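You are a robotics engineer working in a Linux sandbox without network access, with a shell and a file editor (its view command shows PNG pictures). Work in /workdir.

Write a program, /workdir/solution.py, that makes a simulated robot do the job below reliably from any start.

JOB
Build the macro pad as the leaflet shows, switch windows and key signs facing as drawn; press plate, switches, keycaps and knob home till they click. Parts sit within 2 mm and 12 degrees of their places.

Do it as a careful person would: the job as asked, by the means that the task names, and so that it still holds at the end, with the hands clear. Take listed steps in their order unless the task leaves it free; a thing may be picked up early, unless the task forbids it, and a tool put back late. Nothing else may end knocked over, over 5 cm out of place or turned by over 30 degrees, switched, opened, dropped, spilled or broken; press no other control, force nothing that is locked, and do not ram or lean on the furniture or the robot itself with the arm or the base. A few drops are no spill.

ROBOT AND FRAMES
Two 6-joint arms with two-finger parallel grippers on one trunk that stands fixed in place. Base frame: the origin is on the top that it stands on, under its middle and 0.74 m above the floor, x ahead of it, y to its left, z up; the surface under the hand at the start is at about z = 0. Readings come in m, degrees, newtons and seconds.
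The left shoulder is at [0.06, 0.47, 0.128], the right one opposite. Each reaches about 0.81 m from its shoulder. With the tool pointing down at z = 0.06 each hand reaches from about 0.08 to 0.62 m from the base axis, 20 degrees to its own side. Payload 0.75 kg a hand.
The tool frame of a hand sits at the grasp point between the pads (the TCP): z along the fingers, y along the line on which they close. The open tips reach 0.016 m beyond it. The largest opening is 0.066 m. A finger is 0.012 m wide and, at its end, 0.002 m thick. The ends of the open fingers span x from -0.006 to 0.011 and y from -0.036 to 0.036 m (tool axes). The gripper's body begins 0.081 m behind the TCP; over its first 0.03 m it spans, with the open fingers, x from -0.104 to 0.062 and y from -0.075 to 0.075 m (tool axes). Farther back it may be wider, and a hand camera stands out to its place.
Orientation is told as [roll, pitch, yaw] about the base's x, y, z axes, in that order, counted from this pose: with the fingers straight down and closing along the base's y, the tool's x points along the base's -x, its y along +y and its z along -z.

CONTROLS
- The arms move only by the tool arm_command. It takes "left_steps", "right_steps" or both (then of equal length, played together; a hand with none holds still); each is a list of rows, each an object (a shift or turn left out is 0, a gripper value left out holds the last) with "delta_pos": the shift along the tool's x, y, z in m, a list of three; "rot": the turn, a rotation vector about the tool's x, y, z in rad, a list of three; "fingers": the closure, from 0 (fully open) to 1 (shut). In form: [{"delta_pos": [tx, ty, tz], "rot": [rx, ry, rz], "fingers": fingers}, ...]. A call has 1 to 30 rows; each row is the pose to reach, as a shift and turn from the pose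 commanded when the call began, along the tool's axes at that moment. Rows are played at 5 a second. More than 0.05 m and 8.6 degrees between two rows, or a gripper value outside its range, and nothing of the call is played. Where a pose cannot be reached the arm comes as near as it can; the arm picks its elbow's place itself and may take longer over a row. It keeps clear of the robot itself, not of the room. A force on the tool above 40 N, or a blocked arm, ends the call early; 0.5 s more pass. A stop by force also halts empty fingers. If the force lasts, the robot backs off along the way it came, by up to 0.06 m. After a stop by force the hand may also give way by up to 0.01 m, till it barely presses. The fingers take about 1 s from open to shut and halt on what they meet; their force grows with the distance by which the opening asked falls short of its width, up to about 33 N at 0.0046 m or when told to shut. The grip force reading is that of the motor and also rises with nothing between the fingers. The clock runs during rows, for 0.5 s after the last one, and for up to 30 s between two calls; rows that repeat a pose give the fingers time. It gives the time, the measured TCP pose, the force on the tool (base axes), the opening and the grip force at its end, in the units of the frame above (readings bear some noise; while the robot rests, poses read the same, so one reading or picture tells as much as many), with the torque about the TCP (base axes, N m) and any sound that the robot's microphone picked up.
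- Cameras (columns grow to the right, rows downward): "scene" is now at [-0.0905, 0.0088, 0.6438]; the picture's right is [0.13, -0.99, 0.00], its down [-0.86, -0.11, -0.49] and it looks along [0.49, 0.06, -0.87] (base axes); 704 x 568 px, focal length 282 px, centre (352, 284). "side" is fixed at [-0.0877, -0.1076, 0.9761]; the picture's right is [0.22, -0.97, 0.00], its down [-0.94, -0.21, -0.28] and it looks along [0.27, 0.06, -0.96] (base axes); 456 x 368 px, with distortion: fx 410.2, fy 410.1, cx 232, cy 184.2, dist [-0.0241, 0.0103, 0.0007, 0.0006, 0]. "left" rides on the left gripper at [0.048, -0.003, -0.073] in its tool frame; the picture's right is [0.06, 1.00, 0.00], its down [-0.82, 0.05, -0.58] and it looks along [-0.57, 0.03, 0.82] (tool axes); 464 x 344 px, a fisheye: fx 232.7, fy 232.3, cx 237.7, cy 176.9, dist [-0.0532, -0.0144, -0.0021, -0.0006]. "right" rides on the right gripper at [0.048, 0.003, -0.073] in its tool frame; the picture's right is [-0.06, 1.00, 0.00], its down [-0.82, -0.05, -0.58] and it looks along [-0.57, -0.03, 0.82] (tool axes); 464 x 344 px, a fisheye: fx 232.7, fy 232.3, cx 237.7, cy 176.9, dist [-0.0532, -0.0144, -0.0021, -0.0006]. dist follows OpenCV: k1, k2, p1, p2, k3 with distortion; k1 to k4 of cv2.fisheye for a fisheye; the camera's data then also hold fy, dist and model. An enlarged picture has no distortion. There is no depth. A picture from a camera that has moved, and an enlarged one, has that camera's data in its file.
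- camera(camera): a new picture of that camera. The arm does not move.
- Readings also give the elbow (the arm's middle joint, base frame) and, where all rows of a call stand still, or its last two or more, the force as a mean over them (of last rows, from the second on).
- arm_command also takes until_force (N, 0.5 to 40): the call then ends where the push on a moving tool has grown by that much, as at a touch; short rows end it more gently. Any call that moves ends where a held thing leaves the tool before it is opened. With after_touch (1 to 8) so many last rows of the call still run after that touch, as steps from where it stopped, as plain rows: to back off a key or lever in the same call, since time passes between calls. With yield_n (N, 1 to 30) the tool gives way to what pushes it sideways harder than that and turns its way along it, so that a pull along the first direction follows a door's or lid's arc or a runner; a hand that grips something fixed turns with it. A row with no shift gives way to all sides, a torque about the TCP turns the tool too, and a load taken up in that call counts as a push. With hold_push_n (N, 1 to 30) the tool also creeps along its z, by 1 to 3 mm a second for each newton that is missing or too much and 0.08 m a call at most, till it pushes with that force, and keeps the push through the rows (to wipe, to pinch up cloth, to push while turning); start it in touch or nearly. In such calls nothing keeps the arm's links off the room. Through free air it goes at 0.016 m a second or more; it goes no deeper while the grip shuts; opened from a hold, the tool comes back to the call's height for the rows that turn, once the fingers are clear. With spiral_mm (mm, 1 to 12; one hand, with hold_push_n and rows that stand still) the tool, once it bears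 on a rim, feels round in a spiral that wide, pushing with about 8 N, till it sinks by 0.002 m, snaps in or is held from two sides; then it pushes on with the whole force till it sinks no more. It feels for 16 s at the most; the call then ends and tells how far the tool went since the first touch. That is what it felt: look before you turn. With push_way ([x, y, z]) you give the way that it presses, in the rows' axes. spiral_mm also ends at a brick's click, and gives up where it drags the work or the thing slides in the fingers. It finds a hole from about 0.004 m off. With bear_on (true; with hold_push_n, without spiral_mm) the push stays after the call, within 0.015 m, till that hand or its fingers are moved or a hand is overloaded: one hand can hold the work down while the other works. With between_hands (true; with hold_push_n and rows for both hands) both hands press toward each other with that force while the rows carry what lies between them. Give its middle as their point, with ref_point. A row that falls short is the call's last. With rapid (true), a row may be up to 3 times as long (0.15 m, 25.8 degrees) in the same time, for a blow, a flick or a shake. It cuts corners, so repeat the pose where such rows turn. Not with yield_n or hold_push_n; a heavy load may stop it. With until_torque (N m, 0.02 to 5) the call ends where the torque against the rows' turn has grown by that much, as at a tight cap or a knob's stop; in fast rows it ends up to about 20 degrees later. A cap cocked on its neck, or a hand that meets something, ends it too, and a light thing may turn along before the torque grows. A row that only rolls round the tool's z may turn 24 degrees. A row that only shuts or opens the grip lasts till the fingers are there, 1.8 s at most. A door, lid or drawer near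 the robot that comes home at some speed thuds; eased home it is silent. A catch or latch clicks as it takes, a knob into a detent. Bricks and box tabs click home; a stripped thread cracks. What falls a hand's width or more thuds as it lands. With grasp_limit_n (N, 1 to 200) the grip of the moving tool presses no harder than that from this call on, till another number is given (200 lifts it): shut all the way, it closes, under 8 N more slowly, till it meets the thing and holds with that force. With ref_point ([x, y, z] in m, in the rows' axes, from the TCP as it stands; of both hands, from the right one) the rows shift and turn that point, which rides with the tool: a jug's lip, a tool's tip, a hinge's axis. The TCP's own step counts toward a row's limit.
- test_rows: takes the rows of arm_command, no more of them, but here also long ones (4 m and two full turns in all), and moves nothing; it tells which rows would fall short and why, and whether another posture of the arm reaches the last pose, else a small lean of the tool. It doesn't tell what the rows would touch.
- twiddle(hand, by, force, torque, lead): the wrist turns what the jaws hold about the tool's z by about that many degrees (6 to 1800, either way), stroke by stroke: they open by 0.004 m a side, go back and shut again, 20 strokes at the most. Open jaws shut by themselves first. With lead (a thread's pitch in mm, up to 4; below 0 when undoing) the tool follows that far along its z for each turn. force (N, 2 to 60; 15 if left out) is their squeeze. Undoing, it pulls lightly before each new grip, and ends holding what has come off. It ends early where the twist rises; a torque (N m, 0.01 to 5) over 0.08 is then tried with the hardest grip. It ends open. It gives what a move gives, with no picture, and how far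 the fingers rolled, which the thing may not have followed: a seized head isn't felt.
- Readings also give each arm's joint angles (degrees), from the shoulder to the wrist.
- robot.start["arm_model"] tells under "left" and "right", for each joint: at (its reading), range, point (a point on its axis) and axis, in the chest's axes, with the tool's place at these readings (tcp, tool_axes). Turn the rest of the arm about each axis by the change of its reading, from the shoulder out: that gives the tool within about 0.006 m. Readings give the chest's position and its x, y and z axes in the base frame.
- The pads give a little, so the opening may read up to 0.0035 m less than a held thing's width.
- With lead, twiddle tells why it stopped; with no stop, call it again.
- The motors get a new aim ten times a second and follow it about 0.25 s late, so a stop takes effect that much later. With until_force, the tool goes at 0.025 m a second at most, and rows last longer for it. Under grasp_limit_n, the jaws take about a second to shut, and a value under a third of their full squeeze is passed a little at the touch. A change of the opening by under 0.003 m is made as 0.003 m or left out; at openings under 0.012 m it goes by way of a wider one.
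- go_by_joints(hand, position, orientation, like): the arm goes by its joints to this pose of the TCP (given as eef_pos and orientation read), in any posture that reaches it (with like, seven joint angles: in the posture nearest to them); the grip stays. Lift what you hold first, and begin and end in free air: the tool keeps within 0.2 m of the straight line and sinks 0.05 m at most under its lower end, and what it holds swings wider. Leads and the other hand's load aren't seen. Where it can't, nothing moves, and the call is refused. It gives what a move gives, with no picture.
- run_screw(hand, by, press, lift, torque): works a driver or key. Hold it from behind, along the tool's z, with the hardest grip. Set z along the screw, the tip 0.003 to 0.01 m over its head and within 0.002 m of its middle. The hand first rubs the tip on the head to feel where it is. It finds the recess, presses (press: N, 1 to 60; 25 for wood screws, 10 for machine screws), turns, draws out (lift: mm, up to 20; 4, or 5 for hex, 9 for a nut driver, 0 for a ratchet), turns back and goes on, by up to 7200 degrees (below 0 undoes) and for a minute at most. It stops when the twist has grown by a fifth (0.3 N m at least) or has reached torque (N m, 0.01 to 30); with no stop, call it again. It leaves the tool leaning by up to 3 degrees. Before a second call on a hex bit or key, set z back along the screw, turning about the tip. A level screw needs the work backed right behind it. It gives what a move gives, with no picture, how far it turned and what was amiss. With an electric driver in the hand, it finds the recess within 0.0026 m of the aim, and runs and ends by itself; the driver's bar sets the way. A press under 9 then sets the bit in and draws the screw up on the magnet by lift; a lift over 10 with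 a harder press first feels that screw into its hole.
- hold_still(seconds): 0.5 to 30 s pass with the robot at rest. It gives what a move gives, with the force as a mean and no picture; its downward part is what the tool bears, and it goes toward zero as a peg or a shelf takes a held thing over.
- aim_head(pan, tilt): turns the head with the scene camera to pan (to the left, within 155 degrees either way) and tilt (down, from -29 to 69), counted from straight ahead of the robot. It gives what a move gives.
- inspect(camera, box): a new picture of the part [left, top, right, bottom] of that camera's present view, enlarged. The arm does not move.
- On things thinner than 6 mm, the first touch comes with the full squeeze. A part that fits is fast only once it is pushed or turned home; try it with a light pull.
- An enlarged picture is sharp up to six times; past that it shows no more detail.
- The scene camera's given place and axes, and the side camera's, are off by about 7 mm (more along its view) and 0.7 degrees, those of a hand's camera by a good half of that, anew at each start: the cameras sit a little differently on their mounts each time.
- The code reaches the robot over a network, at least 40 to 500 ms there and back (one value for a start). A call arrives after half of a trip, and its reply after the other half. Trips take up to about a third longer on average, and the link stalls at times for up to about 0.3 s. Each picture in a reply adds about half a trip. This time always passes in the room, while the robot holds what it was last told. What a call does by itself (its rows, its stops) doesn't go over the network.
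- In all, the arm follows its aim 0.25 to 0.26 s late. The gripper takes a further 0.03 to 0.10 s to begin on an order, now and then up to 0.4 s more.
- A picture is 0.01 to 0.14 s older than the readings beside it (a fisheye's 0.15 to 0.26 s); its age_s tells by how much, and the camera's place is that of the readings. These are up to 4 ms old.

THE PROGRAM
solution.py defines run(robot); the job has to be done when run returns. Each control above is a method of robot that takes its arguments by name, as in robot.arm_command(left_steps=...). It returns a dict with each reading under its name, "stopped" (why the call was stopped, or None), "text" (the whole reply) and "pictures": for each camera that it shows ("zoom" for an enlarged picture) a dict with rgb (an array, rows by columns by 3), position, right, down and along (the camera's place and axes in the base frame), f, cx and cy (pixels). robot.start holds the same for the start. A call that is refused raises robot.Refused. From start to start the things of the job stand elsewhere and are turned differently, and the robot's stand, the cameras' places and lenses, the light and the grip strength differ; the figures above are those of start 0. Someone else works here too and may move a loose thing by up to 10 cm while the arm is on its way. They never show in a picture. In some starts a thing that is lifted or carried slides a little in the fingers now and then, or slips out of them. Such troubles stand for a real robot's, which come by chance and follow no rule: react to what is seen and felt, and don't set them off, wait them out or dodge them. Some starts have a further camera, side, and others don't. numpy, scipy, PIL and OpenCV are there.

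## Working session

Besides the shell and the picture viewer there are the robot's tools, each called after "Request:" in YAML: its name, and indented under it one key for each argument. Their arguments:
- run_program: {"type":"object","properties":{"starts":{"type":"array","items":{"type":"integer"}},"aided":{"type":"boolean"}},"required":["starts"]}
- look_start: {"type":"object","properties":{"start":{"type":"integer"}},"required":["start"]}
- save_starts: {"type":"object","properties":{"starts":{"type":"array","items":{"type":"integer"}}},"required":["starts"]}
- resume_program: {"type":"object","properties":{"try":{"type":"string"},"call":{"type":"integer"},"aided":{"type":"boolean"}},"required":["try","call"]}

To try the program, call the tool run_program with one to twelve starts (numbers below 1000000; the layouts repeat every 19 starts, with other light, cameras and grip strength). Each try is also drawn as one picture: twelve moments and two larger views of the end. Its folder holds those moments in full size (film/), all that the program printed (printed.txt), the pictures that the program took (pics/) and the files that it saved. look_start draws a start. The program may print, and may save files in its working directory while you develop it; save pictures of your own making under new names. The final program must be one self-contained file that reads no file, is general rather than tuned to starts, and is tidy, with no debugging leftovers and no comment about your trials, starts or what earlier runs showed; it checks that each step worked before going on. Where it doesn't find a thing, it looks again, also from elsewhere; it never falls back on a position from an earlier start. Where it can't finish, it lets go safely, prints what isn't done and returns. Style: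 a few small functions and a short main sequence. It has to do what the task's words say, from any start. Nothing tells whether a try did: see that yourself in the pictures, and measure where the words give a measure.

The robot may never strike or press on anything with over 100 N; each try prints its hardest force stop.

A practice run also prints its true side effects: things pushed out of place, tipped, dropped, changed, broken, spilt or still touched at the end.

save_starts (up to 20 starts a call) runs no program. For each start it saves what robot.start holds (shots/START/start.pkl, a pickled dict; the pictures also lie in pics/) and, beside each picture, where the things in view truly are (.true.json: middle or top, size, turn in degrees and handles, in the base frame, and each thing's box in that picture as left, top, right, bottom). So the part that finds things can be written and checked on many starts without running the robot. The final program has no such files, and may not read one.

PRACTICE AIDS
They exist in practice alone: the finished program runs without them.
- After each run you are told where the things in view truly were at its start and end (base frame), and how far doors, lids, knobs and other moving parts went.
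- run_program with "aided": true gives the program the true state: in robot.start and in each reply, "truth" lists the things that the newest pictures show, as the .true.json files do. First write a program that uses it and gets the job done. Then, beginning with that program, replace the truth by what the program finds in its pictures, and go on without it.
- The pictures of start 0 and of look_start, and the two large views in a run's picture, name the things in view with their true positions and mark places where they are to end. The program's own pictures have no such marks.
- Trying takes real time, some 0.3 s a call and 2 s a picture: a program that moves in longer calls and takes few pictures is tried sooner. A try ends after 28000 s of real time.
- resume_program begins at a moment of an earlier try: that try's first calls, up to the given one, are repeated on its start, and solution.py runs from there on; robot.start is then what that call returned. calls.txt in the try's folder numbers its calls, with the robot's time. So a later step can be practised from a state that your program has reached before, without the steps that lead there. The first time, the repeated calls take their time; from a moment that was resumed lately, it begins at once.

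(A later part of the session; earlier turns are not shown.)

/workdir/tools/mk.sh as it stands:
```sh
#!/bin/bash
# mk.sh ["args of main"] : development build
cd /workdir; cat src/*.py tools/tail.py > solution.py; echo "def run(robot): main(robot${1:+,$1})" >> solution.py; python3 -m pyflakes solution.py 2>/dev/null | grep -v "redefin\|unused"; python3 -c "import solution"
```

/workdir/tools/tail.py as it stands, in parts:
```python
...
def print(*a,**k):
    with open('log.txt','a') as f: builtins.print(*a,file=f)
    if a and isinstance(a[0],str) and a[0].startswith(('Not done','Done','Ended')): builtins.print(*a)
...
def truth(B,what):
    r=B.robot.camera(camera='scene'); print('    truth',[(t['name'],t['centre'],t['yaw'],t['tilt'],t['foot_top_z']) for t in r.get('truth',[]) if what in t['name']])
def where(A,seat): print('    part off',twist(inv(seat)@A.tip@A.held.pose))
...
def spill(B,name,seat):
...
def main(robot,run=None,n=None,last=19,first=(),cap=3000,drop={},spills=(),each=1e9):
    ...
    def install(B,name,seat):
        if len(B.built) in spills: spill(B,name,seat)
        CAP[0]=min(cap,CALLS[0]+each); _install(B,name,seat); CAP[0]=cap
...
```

Request:
resume_program:
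  try: "038_start47"
  call: 58
  aided: true

```text
start 47: the program ran to its end; ended at 535 s after 285 calls; force stops 0; side effects: none; picture: runs/048_start47/film.png
truly, at the start (base frame, m): green circuit board middle [0.205, -0.003, 0.021], turned -94.0 degrees; brass switch plate middle [0.35, 0.245, 0.018], turned -90.0 degrees; red pad switch middle [0.456, -0.071, 0.007], turned 84.0 degrees; red pad switch middle [0.328, -0.071, 0.018], turned 85.0 degrees; red pad switch middle [0.437, 0.0, 0.009], turned 175.0 degrees; red pad switch middle [0.418, -0.227, 0.019], turned -10.0 degrees; blue pad switch middle [0.432, 0.213, 0.009], turned 122.0 degrees; blue pad switch middle [0.344, -0.03, 0.019], turned 147.0 degrees; blue pad switch middle [0.415, 0.054, 0.019], turned 72.0 degrees; blue pad switch middle [0.306, -0.061, 0.019], turned -173.0 degrees; white pad keycap middle [0.138, -0.077, 0.006], turned 79.0 degrees; green pad keycap middle [0.232, -0.12, 0.016], turned 36.0 degrees; teal pad keycap middle [0.237, -0.21, 0.016], turned 0.0 degrees; purple pad keycap middle [0.261, -0.081, 0.016], turned -177.0 degrees; red pad keycap middle [0.249, -0.251, 0.01], turned -177.0 degrees; yellow pad keycap middle [0.191, -0.103, 0.016], turned 147.0 degrees
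truly, at the end (base frame, m): green circuit board middle [0.291, 0.051, 0.033], turned -90.0 degrees; brass switch plate middle [0.291, 0.05, 0.028], turned -90.0 degrees; red pad switch middle [0.456, -0.071, 0.007], turned 84.0 degrees; red pad switch middle [0.328, -0.071, 0.018], turned 85.0 degrees; red pad switch middle [0.437, 0.0, 0.009], turned 175.0 degrees; red pad switch middle [0.281, 0.112, 0.03], turned -90.0 degrees; blue pad switch middle [0.432, 0.213, 0.009], turned 122.0 degrees; blue pad switch middle [0.344, -0.03, 0.019], turned 147.0 degrees; blue pad switch middle [0.402, 0.147, 0.018], turned 42.0 degrees; blue pad switch middle [0.306, -0.061, 0.019], turned -173.0 degrees; white pad keycap middle [0.138, -0.077, 0.006], turned 79.0 degrees; green pad keycap middle [0.232, -0.12, 0.016], turned 36.0 degrees; teal pad keycap middle [0.237, -0.21, 0.016], turned 0.0 degrees; purple pad keycap middle [0.261, -0.081, 0.016], turned -177.0 degrees; red pad keycap middle [0.249, -0.251, 0.01], turned -177.0 degrees; yellow pad keycap middle [0.191, -0.103, 0.016], turned 147.0 degrees
Not done 
Ended 3 calls 341 cpu 112
```

```bash
cd /workdir && cut -c1-220 runs/048_start47/log.txt | head -120
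```

```text
== checkpoint 58 built 0 cpu 1
=== step 0 board attempt 0 call 58
    62 left scan [ 53. -85. -10.] board 0.75 [ 51. -83.  -8.] t1;
    62 grip 7 left  lean 1 in part 0
    67 again [ 0.96 -0.83 -0.35  0.56  0.12  0.01] 0.69 t1
    67 grip 1 left  lean 1 in part 0
      settled 1 [ 0.45 -0.24  0.25  0.01  0.07 -0.17]
    miss [-0.1   0.29  0.34] [ 1.2 -0.3  1.2]
    75 held [ 0.04 -0.35  1.05 -0.38 -0.39 -0.03] 0.75 w 5.6
    82 pad [-0.33  0.81 -0.09  0.08] 0.74
    86 held [ 0.39 -0.64  0.05  1.04  0.88  0.29] 0.86 w 5.6
      settled 5 [-0.07  0.15  1.1   0.26  0.11 -0.14]
    97 reach tip [ 9.5  12.01  5.91] F [-0.6 -0.2  0.9] w 5.6 t 153 stopped in row 4 (left hand): F; the commanded pos
    part off [ 0.34 -0.02  3.67 -0.02 -0.26 -0.36]
    98 spiral tip [ 8.67 11.59  2.81] F [-1.4  2.5 11. ] w 5.6 t 171  the left tool went since the first touch: [-0.0001, 0.0003, -0.0005]
    part off [-0.47 -0.27  0.27  0.59 -1.36 -0.94]
    99 push tip [ 8.67 11.69  2.81] F [-1.1  1.  13.7] w 5.6 t 173 
    part off [-0.44 -0.19  0.27  0.59 -1.36 -0.84]
    104 pad [-0.37  0.06  0.82  0.12] 0.87
    104 seated [-0.6   0.2  -0.28  1.15 -0.32 -0.28] off 1.4 0.74 clicks 0
== checkpoint 104 built 1 cpu 15
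=== step 1 plate attempt 0 call 104
    110 left scan [-194.   59.   -9.] plate 0.82 [-194.   60.  -10.] t2;
    110 grip 8 left  lean 2 in part 0
    115 again [ 0.2  -0.   -1.24 -1.49 -0.58 -0.28] 0.84 t0
    115 grip 0 left  lean 0 in part 0
      settled 1 [-0.35 -0.21 -0.66  0.21 -0.23 -0.21]
    miss [0.8  0.77 0.16] [ 1.2 -1.4  1.7]
    123 held [ -5.34   0.36 -12.29  12.41  -2.25   0.66] 0.25 w 0.0
plate: it is not seen in the fingers
=== step 1 plate attempt 1 call 123
   STOP 124 go_by_joints stopped (left hand): the held thing left the tool
plate: stopped (left hand): the held thing left the tool; the commanded pose is now the measured one
=== step 1 plate attempt 2 call 124
    132 left scan [-195.   60.  -14.] plate 0.75 [-196.   60.  -10.] t3;
    132 grip 8 left  lean 3 in part 0
    137 again [ 0.79 -0.15 -0.73 -1.87 -0.26 -0.13] 0.83 t1
    137 grip 0 left  lean 1 in part 0
      settled 1 [ 0.63 -0.51 -0.49  0.15  0.12 -0.18]
    miss [ 0.56 -0.17  0.16] [-1.1  0.5  0.9]
    145 held [ 0.6   0.04  0.22 -0.76 -0.26 -0.12] 0.90 w 49.0
    152 pad [-1.42 -0.35  0.   -0.21] 0.75
    156 held [ 0.21 -0.41 -0.52 -0.15  0.04  0.02] 0.87 w 49.0
      settled 7 [-0.23 -0.35  0.03  0.03  0.03  0.01]
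    171 reach tip [ 0.65 -0.3  -3.03] F [-0.1 -0.2  2.8] w 49.0 t 276 stopped in row 5 (left hand): F; the commanded pos
    part off [ 0.92 -0.44  1.52  0.03 -0.03  0.1 ]
    172 push tip [ 0.66 -0.19 -3.63] F [ 1.8 -4.6 13. ] w 49.0 t 278 
    part off [ 0.84 -0.38  0.92  0.76 -1.21  0.12]
    177 pad [ 0.03 -0.42  0.52  0.18] 0.79
    177 seated [ 0.17  0.04  0.1   0.37 -0.08  0.06] off 0.4 0.84 clicks 0
      settled 6 [ 0.66 -0.16 -1.1  -0.19  0.16  0.11]
    192 touch tip [-8.2  10.06  0.99] F [0.  0.5 1. ] w 0.0 t 297 stopped in row 3 (left hand): F; the commanded pos
    193 press 14 tip [-8.58  9.9   0.18] F [ 1.7 -2.  16.2] w 0.0 t 299 
   HEARD 194 heard: snap
    194 press 21 tip [-8.23 10.21 -0.3 ] F [ 3.1 -4.4 25.3] w 0.0 t 302 
== checkpoint 195 built 2 cpu 53
=== step 2 red switch attempt 0 call 195
    205 right scan [277. 130. -10.] red switch 0.55 [277. 126. -10.] t1;
    205 grip 52 right  lean 11 in part 12
    213 again [-0.14 -0.87  2.98 -0.64  0.88  0.34] 0.83 t1
    213 grip 46 right  lean 12 in part 12
      settled 1 [-0.24 -0.36  0.96  0.17  0.22  0.11]
    miss [-0.27  0.86 -0.37] [0.  0.3 1.4]
    221 held [-0.17 -0.62 -0.88 -2.24  1.06  0.64] 0.85 w 14.3
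>>> DROP 30 9 226
    truth []
=== step 2 red switch attempt 0 call 229
    240 pad [0.86 0.46 0.79 0.28] 0.76
    240 seated [0.63 0.59 1.   0.16 0.11 0.18] off 1.3 0.38 clicks 0
    245 left scan [31.  2.  6.] red switch 0.51 [24. -9.  6.] t84;
    245 grip 227 left rough lean 0 in part 84
    249 again [ 2.35 -1.73 -1.62  3.73  0.47 90.76] 0.47 t88
    249 grip 228 left rough lean 0 in part 88
      settled 1 [ 0.05  0.23 -0.37 -0.06 -0.04 -0.08]
    miss [ 0.19 -0.09 -0.6 ] [ 0.5 -0.7  2. ]
    255 set down [   0.3    80.12   -5.68   12.73  -38.55 -139.01] tilt 31
    261 landed tip [  1.39  84.2  -10.55] F [0.  0.1 2.2] w 19.2 t 404 
    miss [-1.    1.69  4.12]
    270 left scan [-55.   0.   6.]
    274 left scan [0. 0. 6.]
    278 left scan [55.  0.  6.]
    283 left scan [-0. 81. -5.] red switch 0.87 [ -3.  78. -10.] t29;
    283 grip 15 left  lean 29 in part 0
    290 again [-0.97 -0.17 -0.51 -1.54  1.93 -0.85] 0.78 t31
    290 grip 10 left  lean 31 in part 0
      settled 1 [-0.21  0.23  1.29  0.09  0.21 -0.03]
    miss [-0.65 -2.13  0.73] [-3.8  5.   0.9]
    300 held [ -0.29  -0.21  -0.24   0.9  -11.62  -0.89] 0.74 w 14.0
    307 held [-0.1  -0.23 -1.21 -0.72 -4.09  0.44] 0.67 w 14.0
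    309 pad [ 0.04 -0.25 -0.61 -0.03] 0.77
      settled 7 [-0.25  0.27  0.37 -0.23  0.04  0.12]
    324 reach tip [-62.11 -10.09   2.18] F [-0.1  0.4 -1.5] w 14.0 t 497 stopped in row 4 (left hand): F; the commanded pos
    part off [ 0.06  0.24  2.43  0.21 -0.02  0.08]
    325 spiral tip [-61.91  -9.96   1.74] F [-2.5  1.6 13. ] w 14.0 t 515  the left tool went since the first touch: [0.0002, -0.0001, -0.0001]
    part off [ 0.26  0.37  1.99  0.21 -0.32 -0.32]
    326 push tip [-61.81  -9.97   1.65] F [-3.9  5.3 11.7] w 14.0 t 517 
    part off [ 0.35  0.35  1.9   0.21 -0.32 -0.12]
    331 pad [-0.09  0.16  0.36 -0.05] 0.79
    331 seated [ 0.14  0.01  0.2  -0.18 -0.64  0.06] off 0.3 0.72 clicks 0
      settled 1 [-0.19 -0.59 -0.25  0.15 -0.05  0.06]
    336 touch tip [-60.89  -9.59  10.09] F [ 0.6 -0.5  4.7] w 0.0 t 527 stopped in row 3 (left hand): F; the commanded pos
   HEARD 337 heard: snap
    337 press 14 tip [-61.63  -9.96   8.93] F [ 3.5 -5.2 15.3] w 0.0 t 530 
Not done 
== checkpoint 341 built 3 cpu 112
Ended 3 calls 341 cpu 112
```

```bash
cd /workdir && python3 - <<'E'
import re
s=open('tools/tail.py').read()
s=s.replace("if what in t['name']])","if what.split()[0] in t['name']])")
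s=s.replace("        if len(B.built) in spills: spill(B,name,seat)","        if len(B.built) in (spills[int(1e4*abs(B.robot.start['left_eef_pos'][0]))%len(spills)] if spills else ()): spill(B,name,seat)")
open('tools/tail.py','w').write(s)
E
tools/mk.sh "cap=4000,spills=((3,10,12,14,16,18),(7,11,13,15,17,18)),each=450" && tail -1 solution.py
```

```text
def run(robot): main(robot,cap=4000,spills=((3,10,12,14,16,18),(7,11,13,15,17,18)),each=450)
```

Request:
run_program:
  starts: [20,23,26,29,31,33,35,88]
  aided: true

```text
start 20: the program ran to its end; ended at 1576 s after 866 calls; force stops 0; side effects: none; picture: runs/049_start20/film.png
truly, at the start (base frame, m): green circuit board middle [0.178, 0.251, 0.02], turned -161.0 degrees; brass switch plate middle [0.35, 0.245, 0.018], turned -90.0 degrees; red pad switch middle [0.361, 0.052, 0.019], turned -53.0 degrees; red pad switch middle [0.434, 0.133, 0.009], turned -47.0 degrees; red pad switch middle [0.41, -0.068, 0.019], turned -98.0 degrees; red pad switch middle [0.405, -0.308, 0.008], turned 7.0 degrees; blue pad switch middle [0.41, -0.105, 0.019], turned 162.0 degrees; blue pad switch middle [0.334, -0.063, 0.019], turned 62.0 degrees; blue pad switch middle [0.378, -0.043, 0.019], turned 152.0 degrees; blue pad switch middle [0.321, -0.172, 0.017], turned -10.0 degrees; white pad keycap middle [0.222, 0.097, 0.016], turned -90.0 degrees; green pad keycap middle [0.17, -0.143, 0.006], turned -78.0 degrees; teal pad keycap middle [0.162, -0.286, 0.006], turned -145.0 degrees; purple pad keycap middle [0.122, -0.094, 0.006], turned -178.0 degrees; red pad keycap middle [0.301, -0.298, 0.006], turned -131.0 degrees; yellow pad keycap middle [0.21, -0.19, 0.016], turned -159.0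 degrees
truly, at the end (base frame, m): green circuit board middle [0.289, 0.051, 0.033], turned -90.0 degrees; brass switch plate middle [0.289, 0.051, 0.028], turned -90.0 degrees; red pad switch middle [0.28, 0.113, 0.03], turned -90.0 degrees; red pad switch middle [0.28, 0.094, 0.03], turned -90.0 degrees; red pad switch middle [0.307, -0.005, 0.036], turned -62.0 degrees; red pad switch middle [0.28, 0.074, 0.03], turned -90.0 degrees; blue pad switch middle [0.41, -0.105, 0.019], turned 162.0 degrees; blue pad switch middle [0.334, -0.063, 0.019], turned 62.0 degrees; blue pad switch middle [0.378, -0.043, 0.019], turned 152.0 degrees; blue pad switch middle [0.321, -0.172, 0.017], turned -10.0 degrees; white pad keycap middle [0.222, 0.097, 0.016], turned -90.0 degrees; green pad keycap middle [0.17, -0.143, 0.006], turned -78.0 degrees; teal pad keycap middle [0.162, -0.286, 0.006], turned -145.0 degrees; purple pad keycap middle [0.122, -0.094, 0.006], turned -178.0 degrees; red pad keycap middle [0.301, -0.298, 0.006], turned -131.0 degrees; yellow pad keycap middle [0.21, -0.19, 0.016], turned -159.0 degrees
Ended 5 calls 864 cpu 600

start 23: the program ran to its end; ended at 1915 s after 920 calls; force stops 0; side effects: none; picture: runs/049_start23/film.png
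truly, at the start (base frame, m): green circuit board middle [0.184, 0.246, 0.021], turned 13.0 degrees; brass switch plate middle [0.35, 0.295, 0.018], turned -90.0 degrees; red pad switch middle [0.374, 0.008, 0.019], turned -147.0 degrees; red pad switch middle [0.323, -0.04, 0.018], turned 109.0 degrees; red pad switch middle [0.367, 0.139, 0.019], turned 57.0 degrees; red pad switch middle [0.374, -0.151, 0.017], turned 99.0 degrees; blue pad switch middle [0.437, 0.021, 0.009], turned -147.0 degrees; blue pad switch middle [0.436, -0.047, 0.008], turned 156.0 degrees; blue pad switch middle [0.454, -0.05, 0.007], turned -22.0 degrees; blue pad switch middle [0.367, -0.127, 0.017], turned 92.0 degrees; white pad keycap middle [0.161, -0.132, 0.006], turned -170.0 degrees; green pad keycap middle [0.241, -0.119, 0.016], turned 98.0 degrees; teal pad keycap middle [0.291, -0.176, 0.016], turned 41.0 degrees; purple pad keycap middle [0.291, -0.137, 0.016], turned 143.0 degrees; red pad keycap middle [0.199, -0.238, 0.006], turned 160.0 degrees; yellow pad keycap middle [0.129, 0.028, 0.006], turned -89.0 degrees
truly, at the end (base frame, m): green circuit board middle [0.289, 0.101, 0.033], turned -90.0 degrees; brass switch plate middle [0.289, 0.101, 0.028], turned -90.0 degrees; red pad switch middle [0.313, 0.068, 0.036], turned 97.0 degrees; red pad switch middle [0.28, 0.144, 0.03], turned -90.0 degrees; red pad switch middle [0.28, 0.163, 0.03], turned -90.0 degrees; red pad switch middle [0.28, 0.125, 0.03], turned -90.0 degrees; blue pad switch middle [0.437, 0.021, 0.009], turned -147.0 degrees; blue pad switch middle [0.436, -0.047, 0.008], turned 156.0 degrees; blue pad switch middle [0.454, -0.05, 0.007], turned -22.0 degrees; blue pad switch middle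 [0.367, -0.127, 0.017], turned 92.0 degrees; white pad keycap middle [0.161, -0.132, 0.006], turned -170.0 degrees; green pad keycap middle [0.241, -0.119, 0.016], turned 98.0 degrees; teal pad keycap middle [0.291, -0.176, 0.016], turned 41.0 degrees; purple pad keycap middle [0.291, -0.137, 0.016], turned 143.0 degrees; red pad keycap middle [0.199, -0.238, 0.006], turned 160.0 degrees; yellow pad keycap middle [0.129, 0.028, 0.006], turned -89.0 degrees
Ended 5 calls 918 cpu 777

start 26: the program ran to its end; ended at 3377 s after 1933 calls; force stops 1, the hardest at 42 N; side effects: none; picture: runs/049_start26/film.png
truly, at the start (base frame, m): green circuit board middle [0.205, 0.258, 0.023], turned -33.0 degrees; brass switch plate middle [0.35, 0.245, 0.018], turned -90.0 degrees; red pad switch middle [0.348, -0.019, 0.019], turned 140.0 degrees; red pad switch middle [0.43, -0.122, 0.008], turned 39.0 degrees; red pad switch middle [0.373, 0.079, 0.019], turned -134.0 degrees; red pad switch middle [0.399, -0.276, 0.008], turned -91.0 degrees; blue pad switch middle [0.382, -0.124, 0.018], turned 93.0 degrees; blue pad switch middle [0.433, -0.159, 0.009], turned 28.0 degrees; blue pad switch middle [0.401, -0.035, 0.019], turned -164.0 degrees; blue pad switch middle [0.299, -0.283, 0.008], turned -168.0 degrees; white pad keycap middle [0.052, -0.119, 0.006], turned 24.0 degrees; green pad keycap middle [0.204, -0.156, 0.016], turned -8.0 degrees; teal pad keycap middle [0.194, -0.328, 0.006], turned 47.0 degrees; purple pad keycap middle [0.209, 0.127, 0.016], turned 4.0 degrees; red pad keycap middle [0.244, -0.221, 0.016], turned 162.0 degrees; yellow pad keycap middle [0.198, 0.084, 0.016], turned 79.0 degrees
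truly, at the end (base frame, m): green circuit board middle [0.289, 0.051, 0.033], turned -90.0 degrees; brass switch plate middle [0.29, 0.05, 0.028], turned -90.0 degrees; red pad switch middle [0.28, 0.093, 0.03], turned -90.0 degrees; red pad switch middle [0.28, 0.055, 0.03], turned -90.0 degrees; red pad switch middle [0.28, 0.112, 0.03], turned -90.0 degrees; red pad switch middle [0.28, 0.074, 0.03], turned -90.0 degrees; blue pad switch middle [0.3, 0.007, 0.03], turned -90.0 degrees; blue pad switch middle [0.281, 0.007, 0.03], turned -90.0 degrees; blue pad switch middle [0.28, 0.026, 0.03], turned -90.0 degrees; blue pad switch middle [0.281, -0.012, 0.03], turned -90.0 degrees; white pad keycap middle [0.28, 0.112, 0.041], turned -90.0 degrees; green pad keycap middle [0.28, 0.093, 0.041], turned -90.0 degrees; teal pad keycap middle [0.28, 0.074, 0.041], turned -90.0 degrees; purple pad keycap middle [0.28, 0.055, 0.041], turned -90.0 degrees; red pad keycap middle [0.28, 0.026, 0.041], turned -90.0 degrees; yellow pad keycap middle [0.281, 0.007, 0.041], turned -90.0 degrees
Done 19 calls 1927 cpu 578

start 29: the program ran to its end; ended at 2975 s after 1933 calls; force stops 1, the hardest at 42 N; side effects: none; picture: runs/049_start29/film.png
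truly, at the start (base frame, m): green circuit board middle [0.157, 0.252, 0.021], turned -144.0 degrees; brass switch plate middle [0.3, 0.195, 0.018], turned -90.0 degrees; red pad switch middle [0.347, 0.061, 0.019], turned 79.0 degrees; red pad switch middle [0.309, -0.019, 0.019], turned -131.0 degrees; red pad switch middle [0.386, -0.216, 0.009], turned 150.0 degrees; red pad switch middle [0.392, -0.286, 0.008], turned -4.0 degrees; blue pad switch middle [0.307, -0.073, 0.019], turned 91.0 degrees; blue pad switch middle [0.313, -0.135, 0.019], turned -130.0 degrees; blue pad switch middle [0.34, -0.094, 0.019], turned -9.0 degrees; blue pad switch middle [0.272, -0.336, 0.008], turned -95.0 degrees; white pad keycap middle [0.104, -0.178, 0.006], turned 50.0 degrees; green pad keycap middle [0.093, -0.066, 0.006], turned 123.0 degrees; teal pad keycap middle [0.066, -0.284, 0.006], turned -177.0 degrees; purple pad keycap middle [0.155, 0.019, 0.016], turned -171.0 degrees; red pad keycap middle [0.187, -0.289, 0.016], turned 121.0 degrees; yellow pad keycap middle [0.212, -0.229, 0.016], turned -42.0 degrees
truly, at the end (base frame, m): green circuit board middle [0.24, 0.012, 0.037], turned -90.0 degrees; brass switch plate middle [0.24, 0.013, 0.032], turned -90.0 degrees; red pad switch middle [0.231, 0.056, 0.036], turned -90.0 degrees; red pad switch middle [0.23, 0.037, 0.035], turned -90.0 degrees; red pad switch middle [0.231, 0.075, 0.037], turned -91.0 degrees; red pad switch middle [0.23, 0.017, 0.034], turned -90.0 degrees; blue pad switch middle [0.249, -0.03, 0.032], turned -91.0 degrees; blue pad switch middle [0.23, -0.03, 0.032], turned -90.0 degrees; blue pad switch middle [0.23, -0.011, 0.033], turned -90.0 degrees; blue pad switch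 middle [0.23, -0.049, 0.031], turned -90.0 degrees; white pad keycap middle [0.231, 0.074, 0.048], turned -91.0 degrees; green pad keycap middle [0.178, -0.03, 0.016], turned 119.0 degrees; teal pad keycap middle [0.23, 0.036, 0.046], turned -90.0 degrees; purple pad keycap middle [0.23, 0.017, 0.045], turned -90.0 degrees; red pad keycap middle [0.23, -0.012, 0.044], turned -91.0 degrees; yellow pad keycap middle [0.23, -0.031, 0.043], turned -90.0 degrees
Ended 16 calls 1931 cpu 665

start 31: the program ran to its end; ended at 3086 s after 2014 calls; force stops 2, the hardest at 43 N; side effects: none; picture: runs/049_start31/film.png
truly, at the start (base frame, m): green circuit board middle [0.202, 0.242, 0.021], turned 116.0 degrees; brass switch plate middle [0.35, 0.195, 0.018], turned -90.0 degrees; red pad switch middle [0.438, 0.092, 0.007], turned 3.0 degrees; red pad switch middle [0.417, -0.055, 0.019], turned -17.0 degrees; red pad switch middle [0.349, 0.037, 0.019], turned -155.0 degrees; red pad switch middle [0.455, -0.287, 0.007], turned -178.0 degrees; blue pad switch middle [0.357, -0.064, 0.019], turned 139.0 degrees; blue pad switch middle [0.344, -0.03, 0.019], turned -114.0 degrees; blue pad switch middle [0.435, 0.034, 0.009], turned -173.0 degrees; blue pad switch middle [0.361, -0.285, 0.019], turned -33.0 degrees; white pad keycap middle [0.228, -0.124, 0.016], turned 88.0 degrees; green pad keycap middle [0.214, -0.029, 0.016], turned -61.0 degrees; teal pad keycap middle [0.142, -0.325, 0.006], turned -120.0 degrees; purple pad keycap middle [0.203, 0.131, 0.016], turned -44.0 degrees; red pad keycap middle [0.183, -0.277, 0.012], turned -42.0 degrees; yellow pad keycap middle [0.192, -0.196, 0.016], turned 122.0 degrees
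truly, at the end (base frame, m): green circuit board middle [0.29, 0.001, 0.033], turned -90.0 degrees; brass switch plate middle [0.29, 0.001, 0.028], turned -90.0 degrees; red pad switch middle [0.28, 0.005, 0.03], turned -89.0 degrees; red pad switch middle [0.28, 0.043, 0.03], turned -89.0 degrees; red pad switch middle [0.28, 0.062, 0.03], turned -90.0 degrees; red pad switch middle [0.28, 0.024, 0.03], turned -90.0 degrees; blue pad switch middle [0.281, -0.023, 0.03], turned -90.0 degrees; blue pad switch middle [0.3, -0.042, 0.03], turned -90.0 degrees; blue pad switch middle [0.281, -0.042, 0.03], turned -90.0 degrees; blue pad switch middle [0.281, -0.061, 0.03], turned -90.0 degrees; white pad keycap middle [0.28, 0.062, 0.041], turned -89.0 degrees; green pad keycap middle [0.28, 0.043, 0.041], turned -90.0 degrees; teal pad keycap middle [0.28, 0.024, 0.041], turned -91.0 degrees; purple pad keycap middle [0.28, 0.005, 0.041], turned -89.0 degrees; red pad keycap middle [0.281, -0.023, 0.041], turned -90.0 degrees; yellow pad keycap middle [0.281, -0.042, 0.041], turned -90.0 degrees
Done 19 calls 2011 cpu 787

start 33: the program ran to its end; ended at 3122 s after 1900 calls; force stops 0; side effects: none; picture: runs/049_start33/film.png
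truly, at the start (base frame, m): green circuit board middle [0.188, 0.169, 0.021], turned 108.0 degrees; brass switch plate middle [0.35, 0.245, 0.018], turned -90.0 degrees; red pad switch middle [0.36, -0.03, 0.019], turned -6.0 degrees; red pad switch middle [0.412, -0.095, 0.019], turned -17.0 degrees; red pad switch middle [0.354, 0.006, 0.019], turned 100.0 degrees; red pad switch middle [0.413, -0.18, 0.019], turned 92.0 degrees; blue pad switch middle [0.402, 0.085, 0.019], turned 41.0 degrees; blue pad switch middle [0.453, -0.156, 0.007], turned 150.0 degrees; blue pad switch middle [0.432, -0.001, 0.009], turned -79.0 degrees; blue pad switch middle [0.295, -0.28, 0.007], turned -54.0 degrees; white pad keycap middle [0.16, -0.02, 0.006], turned 6.0 degrees; green pad keycap middle [0.136, -0.153, 0.006], turned -89.0 degrees; teal pad keycap middle [0.136, -0.219, 0.006], turned -41.0 degrees; purple pad keycap middle [0.225, -0.165, 0.016], turned 159.0 degrees; red pad keycap middle [0.227, -0.281, 0.006], turned -52.0 degrees; yellow pad keycap middle [0.196, 0.006, 0.016], turned -33.0 degrees
truly, at the end (base frame, m): green circuit board middle [0.289, 0.051, 0.033], turned -90.0 degrees; brass switch plate middle [0.289, 0.051, 0.028], turned -90.0 degrees; red pad switch middle [0.28, 0.094, 0.03], turned -90.0 degrees; red pad switch middle [0.28, 0.074, 0.03], turned -90.0 degrees; red pad switch middle [0.28, 0.113, 0.03], turned -90.0 degrees; red pad switch middle [0.28, 0.055, 0.03], turned -90.0 degrees; blue pad switch middle [0.28, 0.027, 0.03], turned -90.0 degrees; blue pad switch middle [0.299, 0.008, 0.03], turned -90.0 degrees; blue pad switch middle [0.28, -0.011, 0.03], turned -90.0 degrees; blue pad switch middle [0.28, 0.008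, 0.03], turned -90.0 degrees; white pad keycap middle [0.371, 0.043, 0.018], turned -179.0 degrees; green pad keycap middle [0.136, -0.153, 0.006], turned -89.0 degrees; teal pad keycap middle [0.136, -0.219, 0.006], turned -41.0 degrees; purple pad keycap middle [0.225, -0.165, 0.016], turned 159.0 degrees; red pad keycap middle [0.227, -0.281, 0.006], turned -52.0 degrees; yellow pad keycap middle [0.196, 0.006, 0.016], turned -33.0 degrees
Ended 10 calls 1896 cpu 1140

start 35: the program ran to its end; ended at 2240 s after 1280 calls; force stops 0; side effects: none; picture: runs/049_start35/film.png
truly, at the start (base frame, m): green circuit board middle [0.205, 0.267, 0.023], turned 35.0 degrees; brass switch plate middle [0.35, 0.245, 0.018], turned -90.0 degrees; red pad switch middle [0.344, 0.055, 0.019], turned -46.0 degrees; red pad switch middle [0.375, -0.162, 0.019], turned -57.0 degrees; red pad switch middle [0.348, 0.0, 0.019], turned 146.0 degrees; red pad switch middle [0.4, -0.295, 0.008], turned -112.0 degrees; blue pad switch middle [0.437, 0.049, 0.009], turned 49.0 degrees; blue pad switch middle [0.418, 0.092, 0.019], turned 24.0 degrees; blue pad switch middle [0.353, 0.101, 0.019], turned -180.0 degrees; blue pad switch middle [0.375, -0.207, 0.018], turned -94.0 degrees; white pad keycap middle [0.092, -0.112, 0.006], turned -166.0 degrees; green pad keycap middle [0.234, 0.044, 0.016], turned 166.0 degrees; teal pad keycap middle [0.137, -0.245, 0.006], turned -121.0 degrees; purple pad keycap middle [0.204, 0.144, 0.016], turned 25.0 degrees; red pad keycap middle [0.219, -0.271, 0.006], turned -132.0 degrees; yellow pad keycap middle [0.211, -0.01, 0.016], turned -141.0 degrees
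truly, at the end (base frame, m): green circuit board middle [0.29, 0.051, 0.033], turned -90.0 degrees; brass switch plate middle [0.289, 0.05, 0.028], turned -90.0 degrees; red pad switch middle [0.28, 0.093, 0.03], turned -90.0 degrees; red pad switch middle [0.28, 0.055, 0.03], turned -90.0 degrees; red pad switch middle [0.28, 0.112, 0.03], turned -90.0 degrees; red pad switch middle [0.28, 0.074, 0.03], turned -90.0 degrees; blue pad switch middle [0.28, 0.026, 0.03], turned -91.0 degrees; blue pad switch middle [0.3, 0.006, 0.034], turned -13.0 degrees; blue pad switch middle [0.28, 0.007, 0.03], turned -90.0 degrees; blue pad switch middle [0.28, -0.012, 0.03], turned -90.0 degrees; white pad keycap middle [0.092, -0.112, 0.006], turned -166.0 degrees; green pad keycap middle [0.234, 0.044, 0.016], turned 166.0 degrees; teal pad keycap middle [0.137, -0.245, 0.006], turned -121.0 degrees; purple pad keycap middle [0.204, 0.144, 0.016], turned 25.0 degrees; red pad keycap middle [0.219, -0.271, 0.006], turned -132.0 degrees; yellow pad keycap middle [0.211, -0.01, 0.016], turned -141.0 degrees
Ended 9 calls 1279 cpu 696

start 88: the program ran to its end; ended at 3193 s after 2240 calls; force stops 3, the hardest at 43 N; side effects: none; picture: runs/049_start88/film.png
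truly, at the start (base frame, m): green circuit board middle [0.202, 0.242, 0.021], turned 116.0 degrees; brass switch plate middle [0.35, 0.195, 0.018], turned -90.0 degrees; red pad switch middle [0.438, 0.092, 0.007], turned 3.0 degrees; red pad switch middle [0.417, -0.055, 0.019], turned -17.0 degrees; red pad switch middle [0.349, 0.037, 0.019], turned -155.0 degrees; red pad switch middle [0.455, -0.287, 0.007], turned -178.0 degrees; blue pad switch middle [0.357, -0.064, 0.019], turned 139.0 degrees; blue pad switch middle [0.344, -0.03, 0.019], turned -114.0 degrees; blue pad switch middle [0.435, 0.034, 0.009], turned -173.0 degrees; blue pad switch middle [0.361, -0.285, 0.019], turned -33.0 degrees; white pad keycap middle [0.228, -0.124, 0.016], turned 88.0 degrees; green pad keycap middle [0.214, -0.029, 0.016], turned -61.0 degrees; teal pad keycap middle [0.142, -0.325, 0.006], turned -120.0 degrees; purple pad keycap middle [0.203, 0.131, 0.016], turned -44.0 degrees; red pad keycap middle [0.183, -0.277, 0.012], turned -42.0 degrees; yellow pad keycap middle [0.192, -0.196, 0.016], turned 122.0 degrees
truly, at the end (base frame, m): green circuit board middle [0.289, 0.0, 0.033], turned -90.0 degrees; brass switch plate middle [0.29, 0.0, 0.028], turned -90.0 degrees; red pad switch middle [0.28, 0.005, 0.03], turned -90.0 degrees; red pad switch middle [0.28, 0.043, 0.03], turned -90.0 degrees; red pad switch middle [0.28, 0.062, 0.03], turned -90.0 degrees; red pad switch middle [0.28, 0.024, 0.03], turned -90.0 degrees; blue pad switch middle [0.28, -0.024, 0.03], turned -90.0 degrees; blue pad switch middle [0.299, -0.043, 0.03], turned -90.0 degrees; blue pad switch middle [0.28, -0.062, 0.03], turned -89.0 degrees; blue pad switch middle [0.28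, -0.043, 0.03], turned -90.0 degrees; white pad keycap middle [0.28, 0.062, 0.041], turned -91.0 degrees; green pad keycap middle [0.28, 0.043, 0.041], turned -90.0 degrees; teal pad keycap middle [0.28, 0.024, 0.041], turned -90.0 degrees; purple pad keycap middle [0.28, 0.005, 0.041], turned -90.0 degrees; red pad keycap middle [0.28, -0.024, 0.041], turned -90.0 degrees; yellow pad keycap middle [0.28, -0.043, 0.041], turned -90.0 degrees
Done 19 calls 2237 cpu 649
```

```bash
cd /workdir && cat > /tmp/s1.py <<'E'
import sys,re,glob
for d in sorted(glob.glob(f'/workdir/runs/{sys.argv[1]}_*')):
    L=open(d+'/log.txt').read().split('\n'); print(d)
    for i,l in enumerate(L):
        if l.startswith('>>> DROP'):
            name=[x for x in L[:i] if x.startswith('=== step')][-1]
            nxt=next((x for x in L[i:] if x.startswith('== checkpoint')),'')
            j=L.index(nxt,i)
            tr=[x for x in L[i:j] if re.match(r'[a-z ]+(cap|switch)?: ',x)]
            print('  ',l,name.split('attempt')[0][4:],'->',nxt[3:],'|',int(nxt.split()[2])-int(l.split()[-1]),'calls', [t.split(': ')[1][:22] for t in tr])
E
python3 /tmp/s1.py 049
```

```text
/workdir/runs/049_start20
   >>> DROP 48 10 240 step 3 red switch  -> checkpoint 318 built 4 cpu 152 | 78 calls []
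/workdir/runs/049_start23
   >>> DROP 25 8 196 step 3 red switch  -> checkpoint 297 built 4 cpu 157 | 101 calls []
/workdir/runs/049_start26
   >>> DROP 25 11 546 step 7 blue switch  -> checkpoint 608 built 8 cpu 202 | 62 calls []
   >>> DROP 40 4 899 step 11 green cap  -> checkpoint 1025 built 12 cpu 308 | 126 calls ['it has not clicked']
   >>> DROP 37 3 1113 step 13 purple cap  -> checkpoint 1320 built 14 cpu 387 | 207 calls ['it is not where it was']
   >>> DROP 23 17 1418 step 15 yellow cap  -> checkpoint 1516 built 16 cpu 443 | 98 calls []
   >>> DROP -6 16 1700 step 17 pink cap  -> checkpoint 1846 built 18 cpu 542 | 146 calls []
   >>> DROP -50 9 1868 step 18 knob  -> checkpoint 1927 built 19 cpu 578 | 59 calls []
/workdir/runs/049_start29
   >>> DROP 3 14 594 step 7 blue switch  -> checkpoint 682 built 8 cpu 210 | 88 calls []
   >>> DROP 31 0 1018 step 11 green cap  -> checkpoint 1086 built 12 cpu 283 | 68 calls []
   >>> DROP 6 3 1196 step 13 purple cap  -> checkpoint 1301 built 14 cpu 345 | 105 calls []
   >>> DROP -36 13 1381 step 15 yellow cap  -> checkpoint 1477 built 16 cpu 403 | 96 calls ['it is not where it was', 'it has not clicked']
/workdir/runs/049_start31
   >>> DROP 28 3 274 step 3 red switch  -> checkpoint 390 built 4 cpu 173 | 116 calls []
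   >>> DROP 29 11 937 step 10 white cap  -> checkpoint 996 built 11 cpu 358 | 59 calls []
   >>> DROP 6 15 1066 step 12 teal cap  -> checkpoint 1233 built 13 cpu 427 | 167 calls ['it is not seen in the ', 'something is in the fi']
   >>> DROP 44 10 1312 step 14 red cap  -> checkpoint 1629 built 15 cpu 662 | 317 calls []
   >>> DROP 56 1 1713 step 16 orange cap  -> checkpoint 1844 built 17 cpu 734 | 131 calls ['it has not clicked']
   >>> DROP -14 7 1942 step 18 knob  -> checkpoint 2011 built 19 cpu 787 | 69 calls []
/workdir/runs/049_start33
   >>> DROP 8 4 735 step 7 blue switch  -> checkpoint 970 built 8 cpu 310 | 235 calls ['it is not where it was']
/workdir/runs/049_start35
   >>> DROP 49 11 622 step 7 blue switch  -> checkpoint 703 built 8 cpu 220 | 81 calls []
/workdir/runs/049_start88
   >>> DROP -23 8 279 step 3 red switch  -> checkpoint 340 built 4 cpu 130 | 61 calls []
   >>> DROP 28 10 1296 step 10 white cap  -> checkpoint 1410 built 11 cpu 434 | 114 calls []
   >>> DROP 55 5 1493 step 12 teal cap  -> checkpoint 1640 built 13 cpu 496 | 147 calls ['it has not clicked', 'it has not clicked']
   >>> DROP 37 8 1715 step 14 red cap  -> checkpoint 1922 built 15 cpu 574 | 207 calls []
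   >>> DROP -7 16 2008 step 16 orange cap  -> checkpoint 2072 built 17 cpu 608 | 64 calls []
   >>> DROP -12 12 2154 step 18 knob  -> checkpoint 2237 built 19 cpu 649 | 83 calls []
```

```bash
cd /workdir && awk '/DROP -36 13/{f=1} f' runs/049_start29/log.txt | cut -c1-200 | head -210
```

```text
>>> DROP -36 13 1381
    truth [('yellow pad keycap', [0.25, 0.037, 0.034], 161.0, 0, [0.029, 0.04])]
=== step 15 yellow cap attempt 0 call 1384
    1394 pad [-0.2  -1.17  0.46  0.02] 0.79
    1394 seated [ 0.46  0.47 -0.38  0.03  0.11 -0.46] off 0.8 0.47 clicks 0
    1398 left scan [-35.  19.   6.]
    1402 left scan [-55.   0.   6.] yellow cap 0.39 [-38.  11.   6.] t2;
    1406 left scan [0. 0. 6.] yellow cap 0.57 [-36.  11.   6.] t5;
    1406 grip 47 left  lean 13 in part 18
    1411 again [ 0.14  0.19 -0.63  1.66  1.28  2.58] 0.28 t7
yellow cap: it is not where it was seen
=== step 15 yellow cap attempt 1 call 1411
    1417 pad [ 0.77  1.37  0.05 -0.05] 0.81
    1417 seated [ 0.13  1.29  0.03 -0.47 -0.14  0.41] off 1.4 0.48 clicks 0
    1421 left scan [55.  0.  6.]
    1425 left scan [-36.  11.   6.] yellow cap 0.84 [-37.  10.   6.] t2;
    1425 grip 44 left  lean 10 in part 12
    1430 again [-0.5  -0.64 -2.21 -1.22 -4.02  0.03] 0.40 t2
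    1430 grip 29 left  lean 8 in part 6
      settled 1 [ 0.13  0.71  0.14 -0.33 -0.05  0.07]
    miss [-0.08  0.41  0.58] [-0.2  0.3  2.1]
    1439 held [ 0.91 -0.34  1.85 -1.55  0.02  0.97] 0.52 w 16.7
   HEARD 1440 heard: pop
    1445 held [ 0.25 -0.23 -0.61 -2.22  1.39 -0.62] 0.75 w 16.7
    1447 pad [-13.35  -0.41   5.18  -0.07] 0.60
      settled 1 [ 0.24  0.14 -0.77  0.03 -0.07  0.04]
    1450 reach tip [42.29 -9.02  5.93] F [-0.4  0.4 -0.1] w 16.7 t 2129 stopped in row 5 (left hand): F; the commanded pos
    part off [-0.02  0.06  0.14 -0.11 -0.43 -0.06]
    1451 push tip [42.26 -9.05  4.78] F [ 1.6 -5.  14.2] w 16.7 t 2132 
    part off [-0.07  0.02 -1.    0.69 -2.18 -0.11]
    1456 pad [-1.13 -0.37 -1.04 -0.07] 0.66
    1456 seated [ 0.84  0.01 -0.27 -0.28  1.85  0.14] off 1.3 0.77 clicks 0
      settled 1 [ 0.02 -0.23 -0.94  0.03  0.08  0.22]
    1461 touch tip [43.19 -9.52 16.15] F [ 0.2 -1.   1.2] w 0.0 t 2144 stopped in row 3 (left hand): F; the commanded pos
    1462 press 14 tip [42.39 -9.66 15.54] F [ 1.7 -2.  14.9] w 0.0 t 2147 
    1463 press 21 tip [41.77 -9.67 14.58] F [ 1.7 -1.6 23. ] w 0.0 t 2150 
    1464 press 28 tip [41.79 -9.54 14.41] F [ 0.7 -0.7 33.2] w 0.0 t 2152 
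   STOP 1465 arm_command stopped in row 7 (left hand): the force on the tool passed its limit at 42 N (the readings are from after the 
    1465 press 36 tip [41.84 -9.53 14.74] F [-1.1  1.9 -0.2] w 0.0 t 2154 stopped in row 7 (left hand): the force on the too
yellow cap: it has not clicked
=== step 15 yellow cap attempt 2 call 1466
    1470 pad [-0.3   0.62  0.51 -0.94] 0.65
    1470 seated [ 0.83 -0.26 -0.61  0.71  1.74  0.39] off 1.5 0.78 clicks 0
      settled 1 [-0.    0.19  0.41 -0.11 -0.11  0.11]
    1475 touch tip [ 43.07 -10.43  14.52] F [-0.5 -0.4 -1.7] w 0.0 t 2168 stopped in row 3 (left hand): F; the commanded pos
   HEARD 1476 heard: snap
    1476 press 14 tip [ 41.37 -10.33  14.17] F [ 0.1 -1.1 16. ] w 0.0 t 2171 
== checkpoint 1477 built 16 cpu 403
=== step 16 orange cap attempt 0 call 1477
    1489 right scan [ 134. -165.  -24.] orange cap 0.95 [ 135. -165.  -24.] t1;
    1489 grip 5 right  lean 1 in part 0
    1497 again [ 0.49  0.45  0.36 -0.99 -2.51  0.15] 0.89 t2
    1497 grip 1 right  lean 2 in part 0
      settled 1 [ 0.16  0.43 -0.44 -0.21  0.09  0.12]
    miss [ 0.18 -0.02  0.6 ] [ 0.  -3.7  1.2]
    1505 held [ 0.26  0.41  0.78  0.69 -0.5  -0.2 ] 0.81 w 16.7
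    1512 held [ 0.52 -0.1   0.97 -0.52  2.04  1.53] 0.59 w 16.7
    1514 pad [-9.08  0.72  6.44 -0.18] 0.61
      settled 10 [-0.52  0.01 -1.43 -0.02 -0.31  0.3 ]
    1535 reach tip [61.28 -9.56  7.7 ] F [0.6 0.5 3.5] w 16.7 t 2245 stopped in row 3 (right hand): F; the commanded po
    part off [-0.44  0.05  1.46 -0.22 -0.09  0.1 ]
    1536 push tip [61.33 -9.69  7.45] F [ 2.2  4.  14.2] w 16.7 t 2248 
    part off [-0.39 -0.08  1.21  0.38  1.12  0.12]
    1541 pad [-1.88  0.28  1.09 -0.26] 0.69
    1541 seated [ 7.48 -6.16 -5.54 -1.38 -0.11  0.19] off 11.3 0.56 clicks 0
orange cap: it is not in its seat
=== step 16 orange cap attempt 1 call 1541
    1552 pad [ 0.59  0.18  0.25 -0.29] 0.67
    1552 seated [ 0.61 -0.07 -0.54  0.61  0.69  0.14] off 1.0 0.44 clicks 0
    1556 left scan [ 62. -10.  16.] orange cap 0.34 [92. -9. -5.] t79;
survey pink cap 0.67 [100. -85.]; knob 0.36 [-147.  -47.]; knob 0.35 [257.  95.];
    1575 left scan [100. -85. -14.] pink cap 0.68 [113. -85. -14.] t3;
    1581 left scan [-147.  -47.   -5.]
    1592 right scan [257.  95.  -7.]
    1601 left scan [ 30. -64. -10.]
    1607 left scan [-18. 110. -12.] knob 0.35 [ -5. 108. -12.] t0;
    1613 left scan [-140.   43.   -4.]
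survey pink cap 0.68 [100. -85.]; knob 0.37 [-146.  -51.]; knob 0.33 [257.  95.];
    1632 left scan [100. -85. -14.] pink cap 0.67 [113. -85. -14.] t2;
    1638 left scan [-146.  -51.   -5.]
    1647 right scan [257.  95.  -7.]
    1656 left scan [ 30. -65. -10.]
    1662 left scan [-18. 110. -12.] knob 0.35 [ -4. 108. -12.] t0;
    1672 right scan [ 275. -101.  -12.]
    1681 left scan [-243.   64.   -4.]
    1686 left scan [-266.  -98.  -12.]
    1693 left scan [-278.  203.  -22.]
    1699 left scan [-140.   63.   -5.]
    1703 left scan [-140.   43.   -4.]
    1708 left scan [-208.  -99.  -12.]
    1715 left scan [-266.  113.  -12.]
    1722 left scan [-238.  -98.  -12.]
    1728 left scan [-245.   44.   -4.]
    1732 left scan [-236.  -47.   -5.]
    1737 left scan [-266.  183.  -20.]
    1746 right scan [262. 108.  -6.]
    1749 right scan [275. 115. -10.]
    1756 right scan [ 94. 245. -20.]
    1763 right scan [ 64. 226. -20.]
    1773 left scan [-158. -190.  -20.]
    1779 left scan [0. 0. 6.]
    1783 left scan [-70.   0.   6.]
    1787 left scan [  0. -70. -14.]
    1793 left scan [  0.  70. -14.] knob 0.37 [ -5. 107. -12.] t0;
    1799 left scan [70.  0.  6.] orange cap 0.46 [ 93. -11.  -9.] t136;
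    1799 grip 243 left  lean 5 in part 132
    1804 again [ 0.6  -1.28 -1.91 -2.88  0.35 -0.16] 0.38 t136
    1804 grip 232 left  lean 10 in part 126
      settled 1 [ 0.04 -0.33 -1.47  0.06 -0.1   0.06]
    miss [ 1.08 -0.62  0.6 ] [-1.2  6.6  0.7]
    1813 held [-1.98 -0.54 -0.84  0.91 -0.73 -1.83] 0.60 w 16.8
    1813 set down [ 18.13  79.92  -8.7   -2.06 101.98   1.67] tilt 102
   REFUSED 1815 go_by_joints it found no way there; nothing moved [0.31 0.01 0.17] [ 1.53 43.15 94.67]
    1820 landed tip [ 24.45  80.85 -15.14] F [-0.3 -1.6  1.7] w 16.8 t 2805 stopped in row 4 (left hand): F; the commanded pos
    miss [-0.41 -0.22  2.16]
    1831 left scan [ 23.  80. -10.] orange cap 0.54 [ 33.  82. -14.] t3; knob 0.43 [ -4. 108. -12.] t0;
    1831 grip 5 left  lean 3 in part 0
    1839 again [   2.07   -1.29    8.69 -125.43 -126.64    4.49] 0.74 t180
    1839 grip 257 left  lean 42 in part 138
    1846 again [ 0.92  0.83  2.03 -0.75  0.65 -0.2 ] 0.82 t179
    1846 grip 255 left  lean 36 in part 144
      settled 1 [-0.27  0.07 -0.88 -0.16 -0.16  0.12]
    miss [-0.18  0.31  0.37] [ 0.1 -1.4  1.9]
    1855 held [ 0.29  0.15 -0.78  0.28  0.14  0.63] 0.82 w 16.9
    1855 set down [ 16.88  80.02 -10.11   0.27 102.    -0.22] tilt 102
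    1862 landed tip [ 20.84  80.3  -14.32] F [ 0.1 -1.3  1.9] w 16.9 t 2870 stopped in row 4 (left hand): F; the commanded pos
    miss [1.6  0.64 1.07]
    1873 left scan [ 22.  80. -11.] orange cap 0.77 [ 18.  80. -11.] t106; knob 0.43 [ -4. 110. -12.] t0;
    1873 grip 188 right  lean 40 in part 66
    1884 again [ 1.94 -1.55 -0.29  0.69 -0.09 -1.04] 0.78 t106
    1884 grip 178 right  lean 40 in part 66
      settled 2 [ 0.03 -0.29  0.11 -0.   -0.23 -0.25]
    miss [1.17 0.96 0.19] [0.9 0.4 1. ]
    1895 held [  0.48   1.12  -1.21  -0.32  -4.22 179.66] 0.65 w 16.8
    1895 set down [ 17.94  80.01 -16.15   0.    -0.    -0.  ] tilt 0
    1902 landed tip [ 19.02  82.04 -19.16] F [0.7 0.3 0. ] w 16.8 t 2935 stopped in row 4 (right hand): F; the commanded po
    miss [ 1.86 -2.    3.86]
    1915 left scan [ 18.  80. -11.] orange cap 0.98 [ 22.  83. -14.] t1; knob 0.46 [ -4. 109. -12.] t0;
    1915 grip 4 left  lean 1 in part 0
    1923 again [-0.61  0.14 -2.17  0.88 -2.18 -0.42] 0.84 t1
    1923 grip 1 left  lean 1 in part 0
      settled 2 [-0.44  0.32 -0.23 -0.07  0.01 -0.12]
== checkpoint 1931 built 16 cpu 665
Ended 16 calls 1931 cpu 665
```

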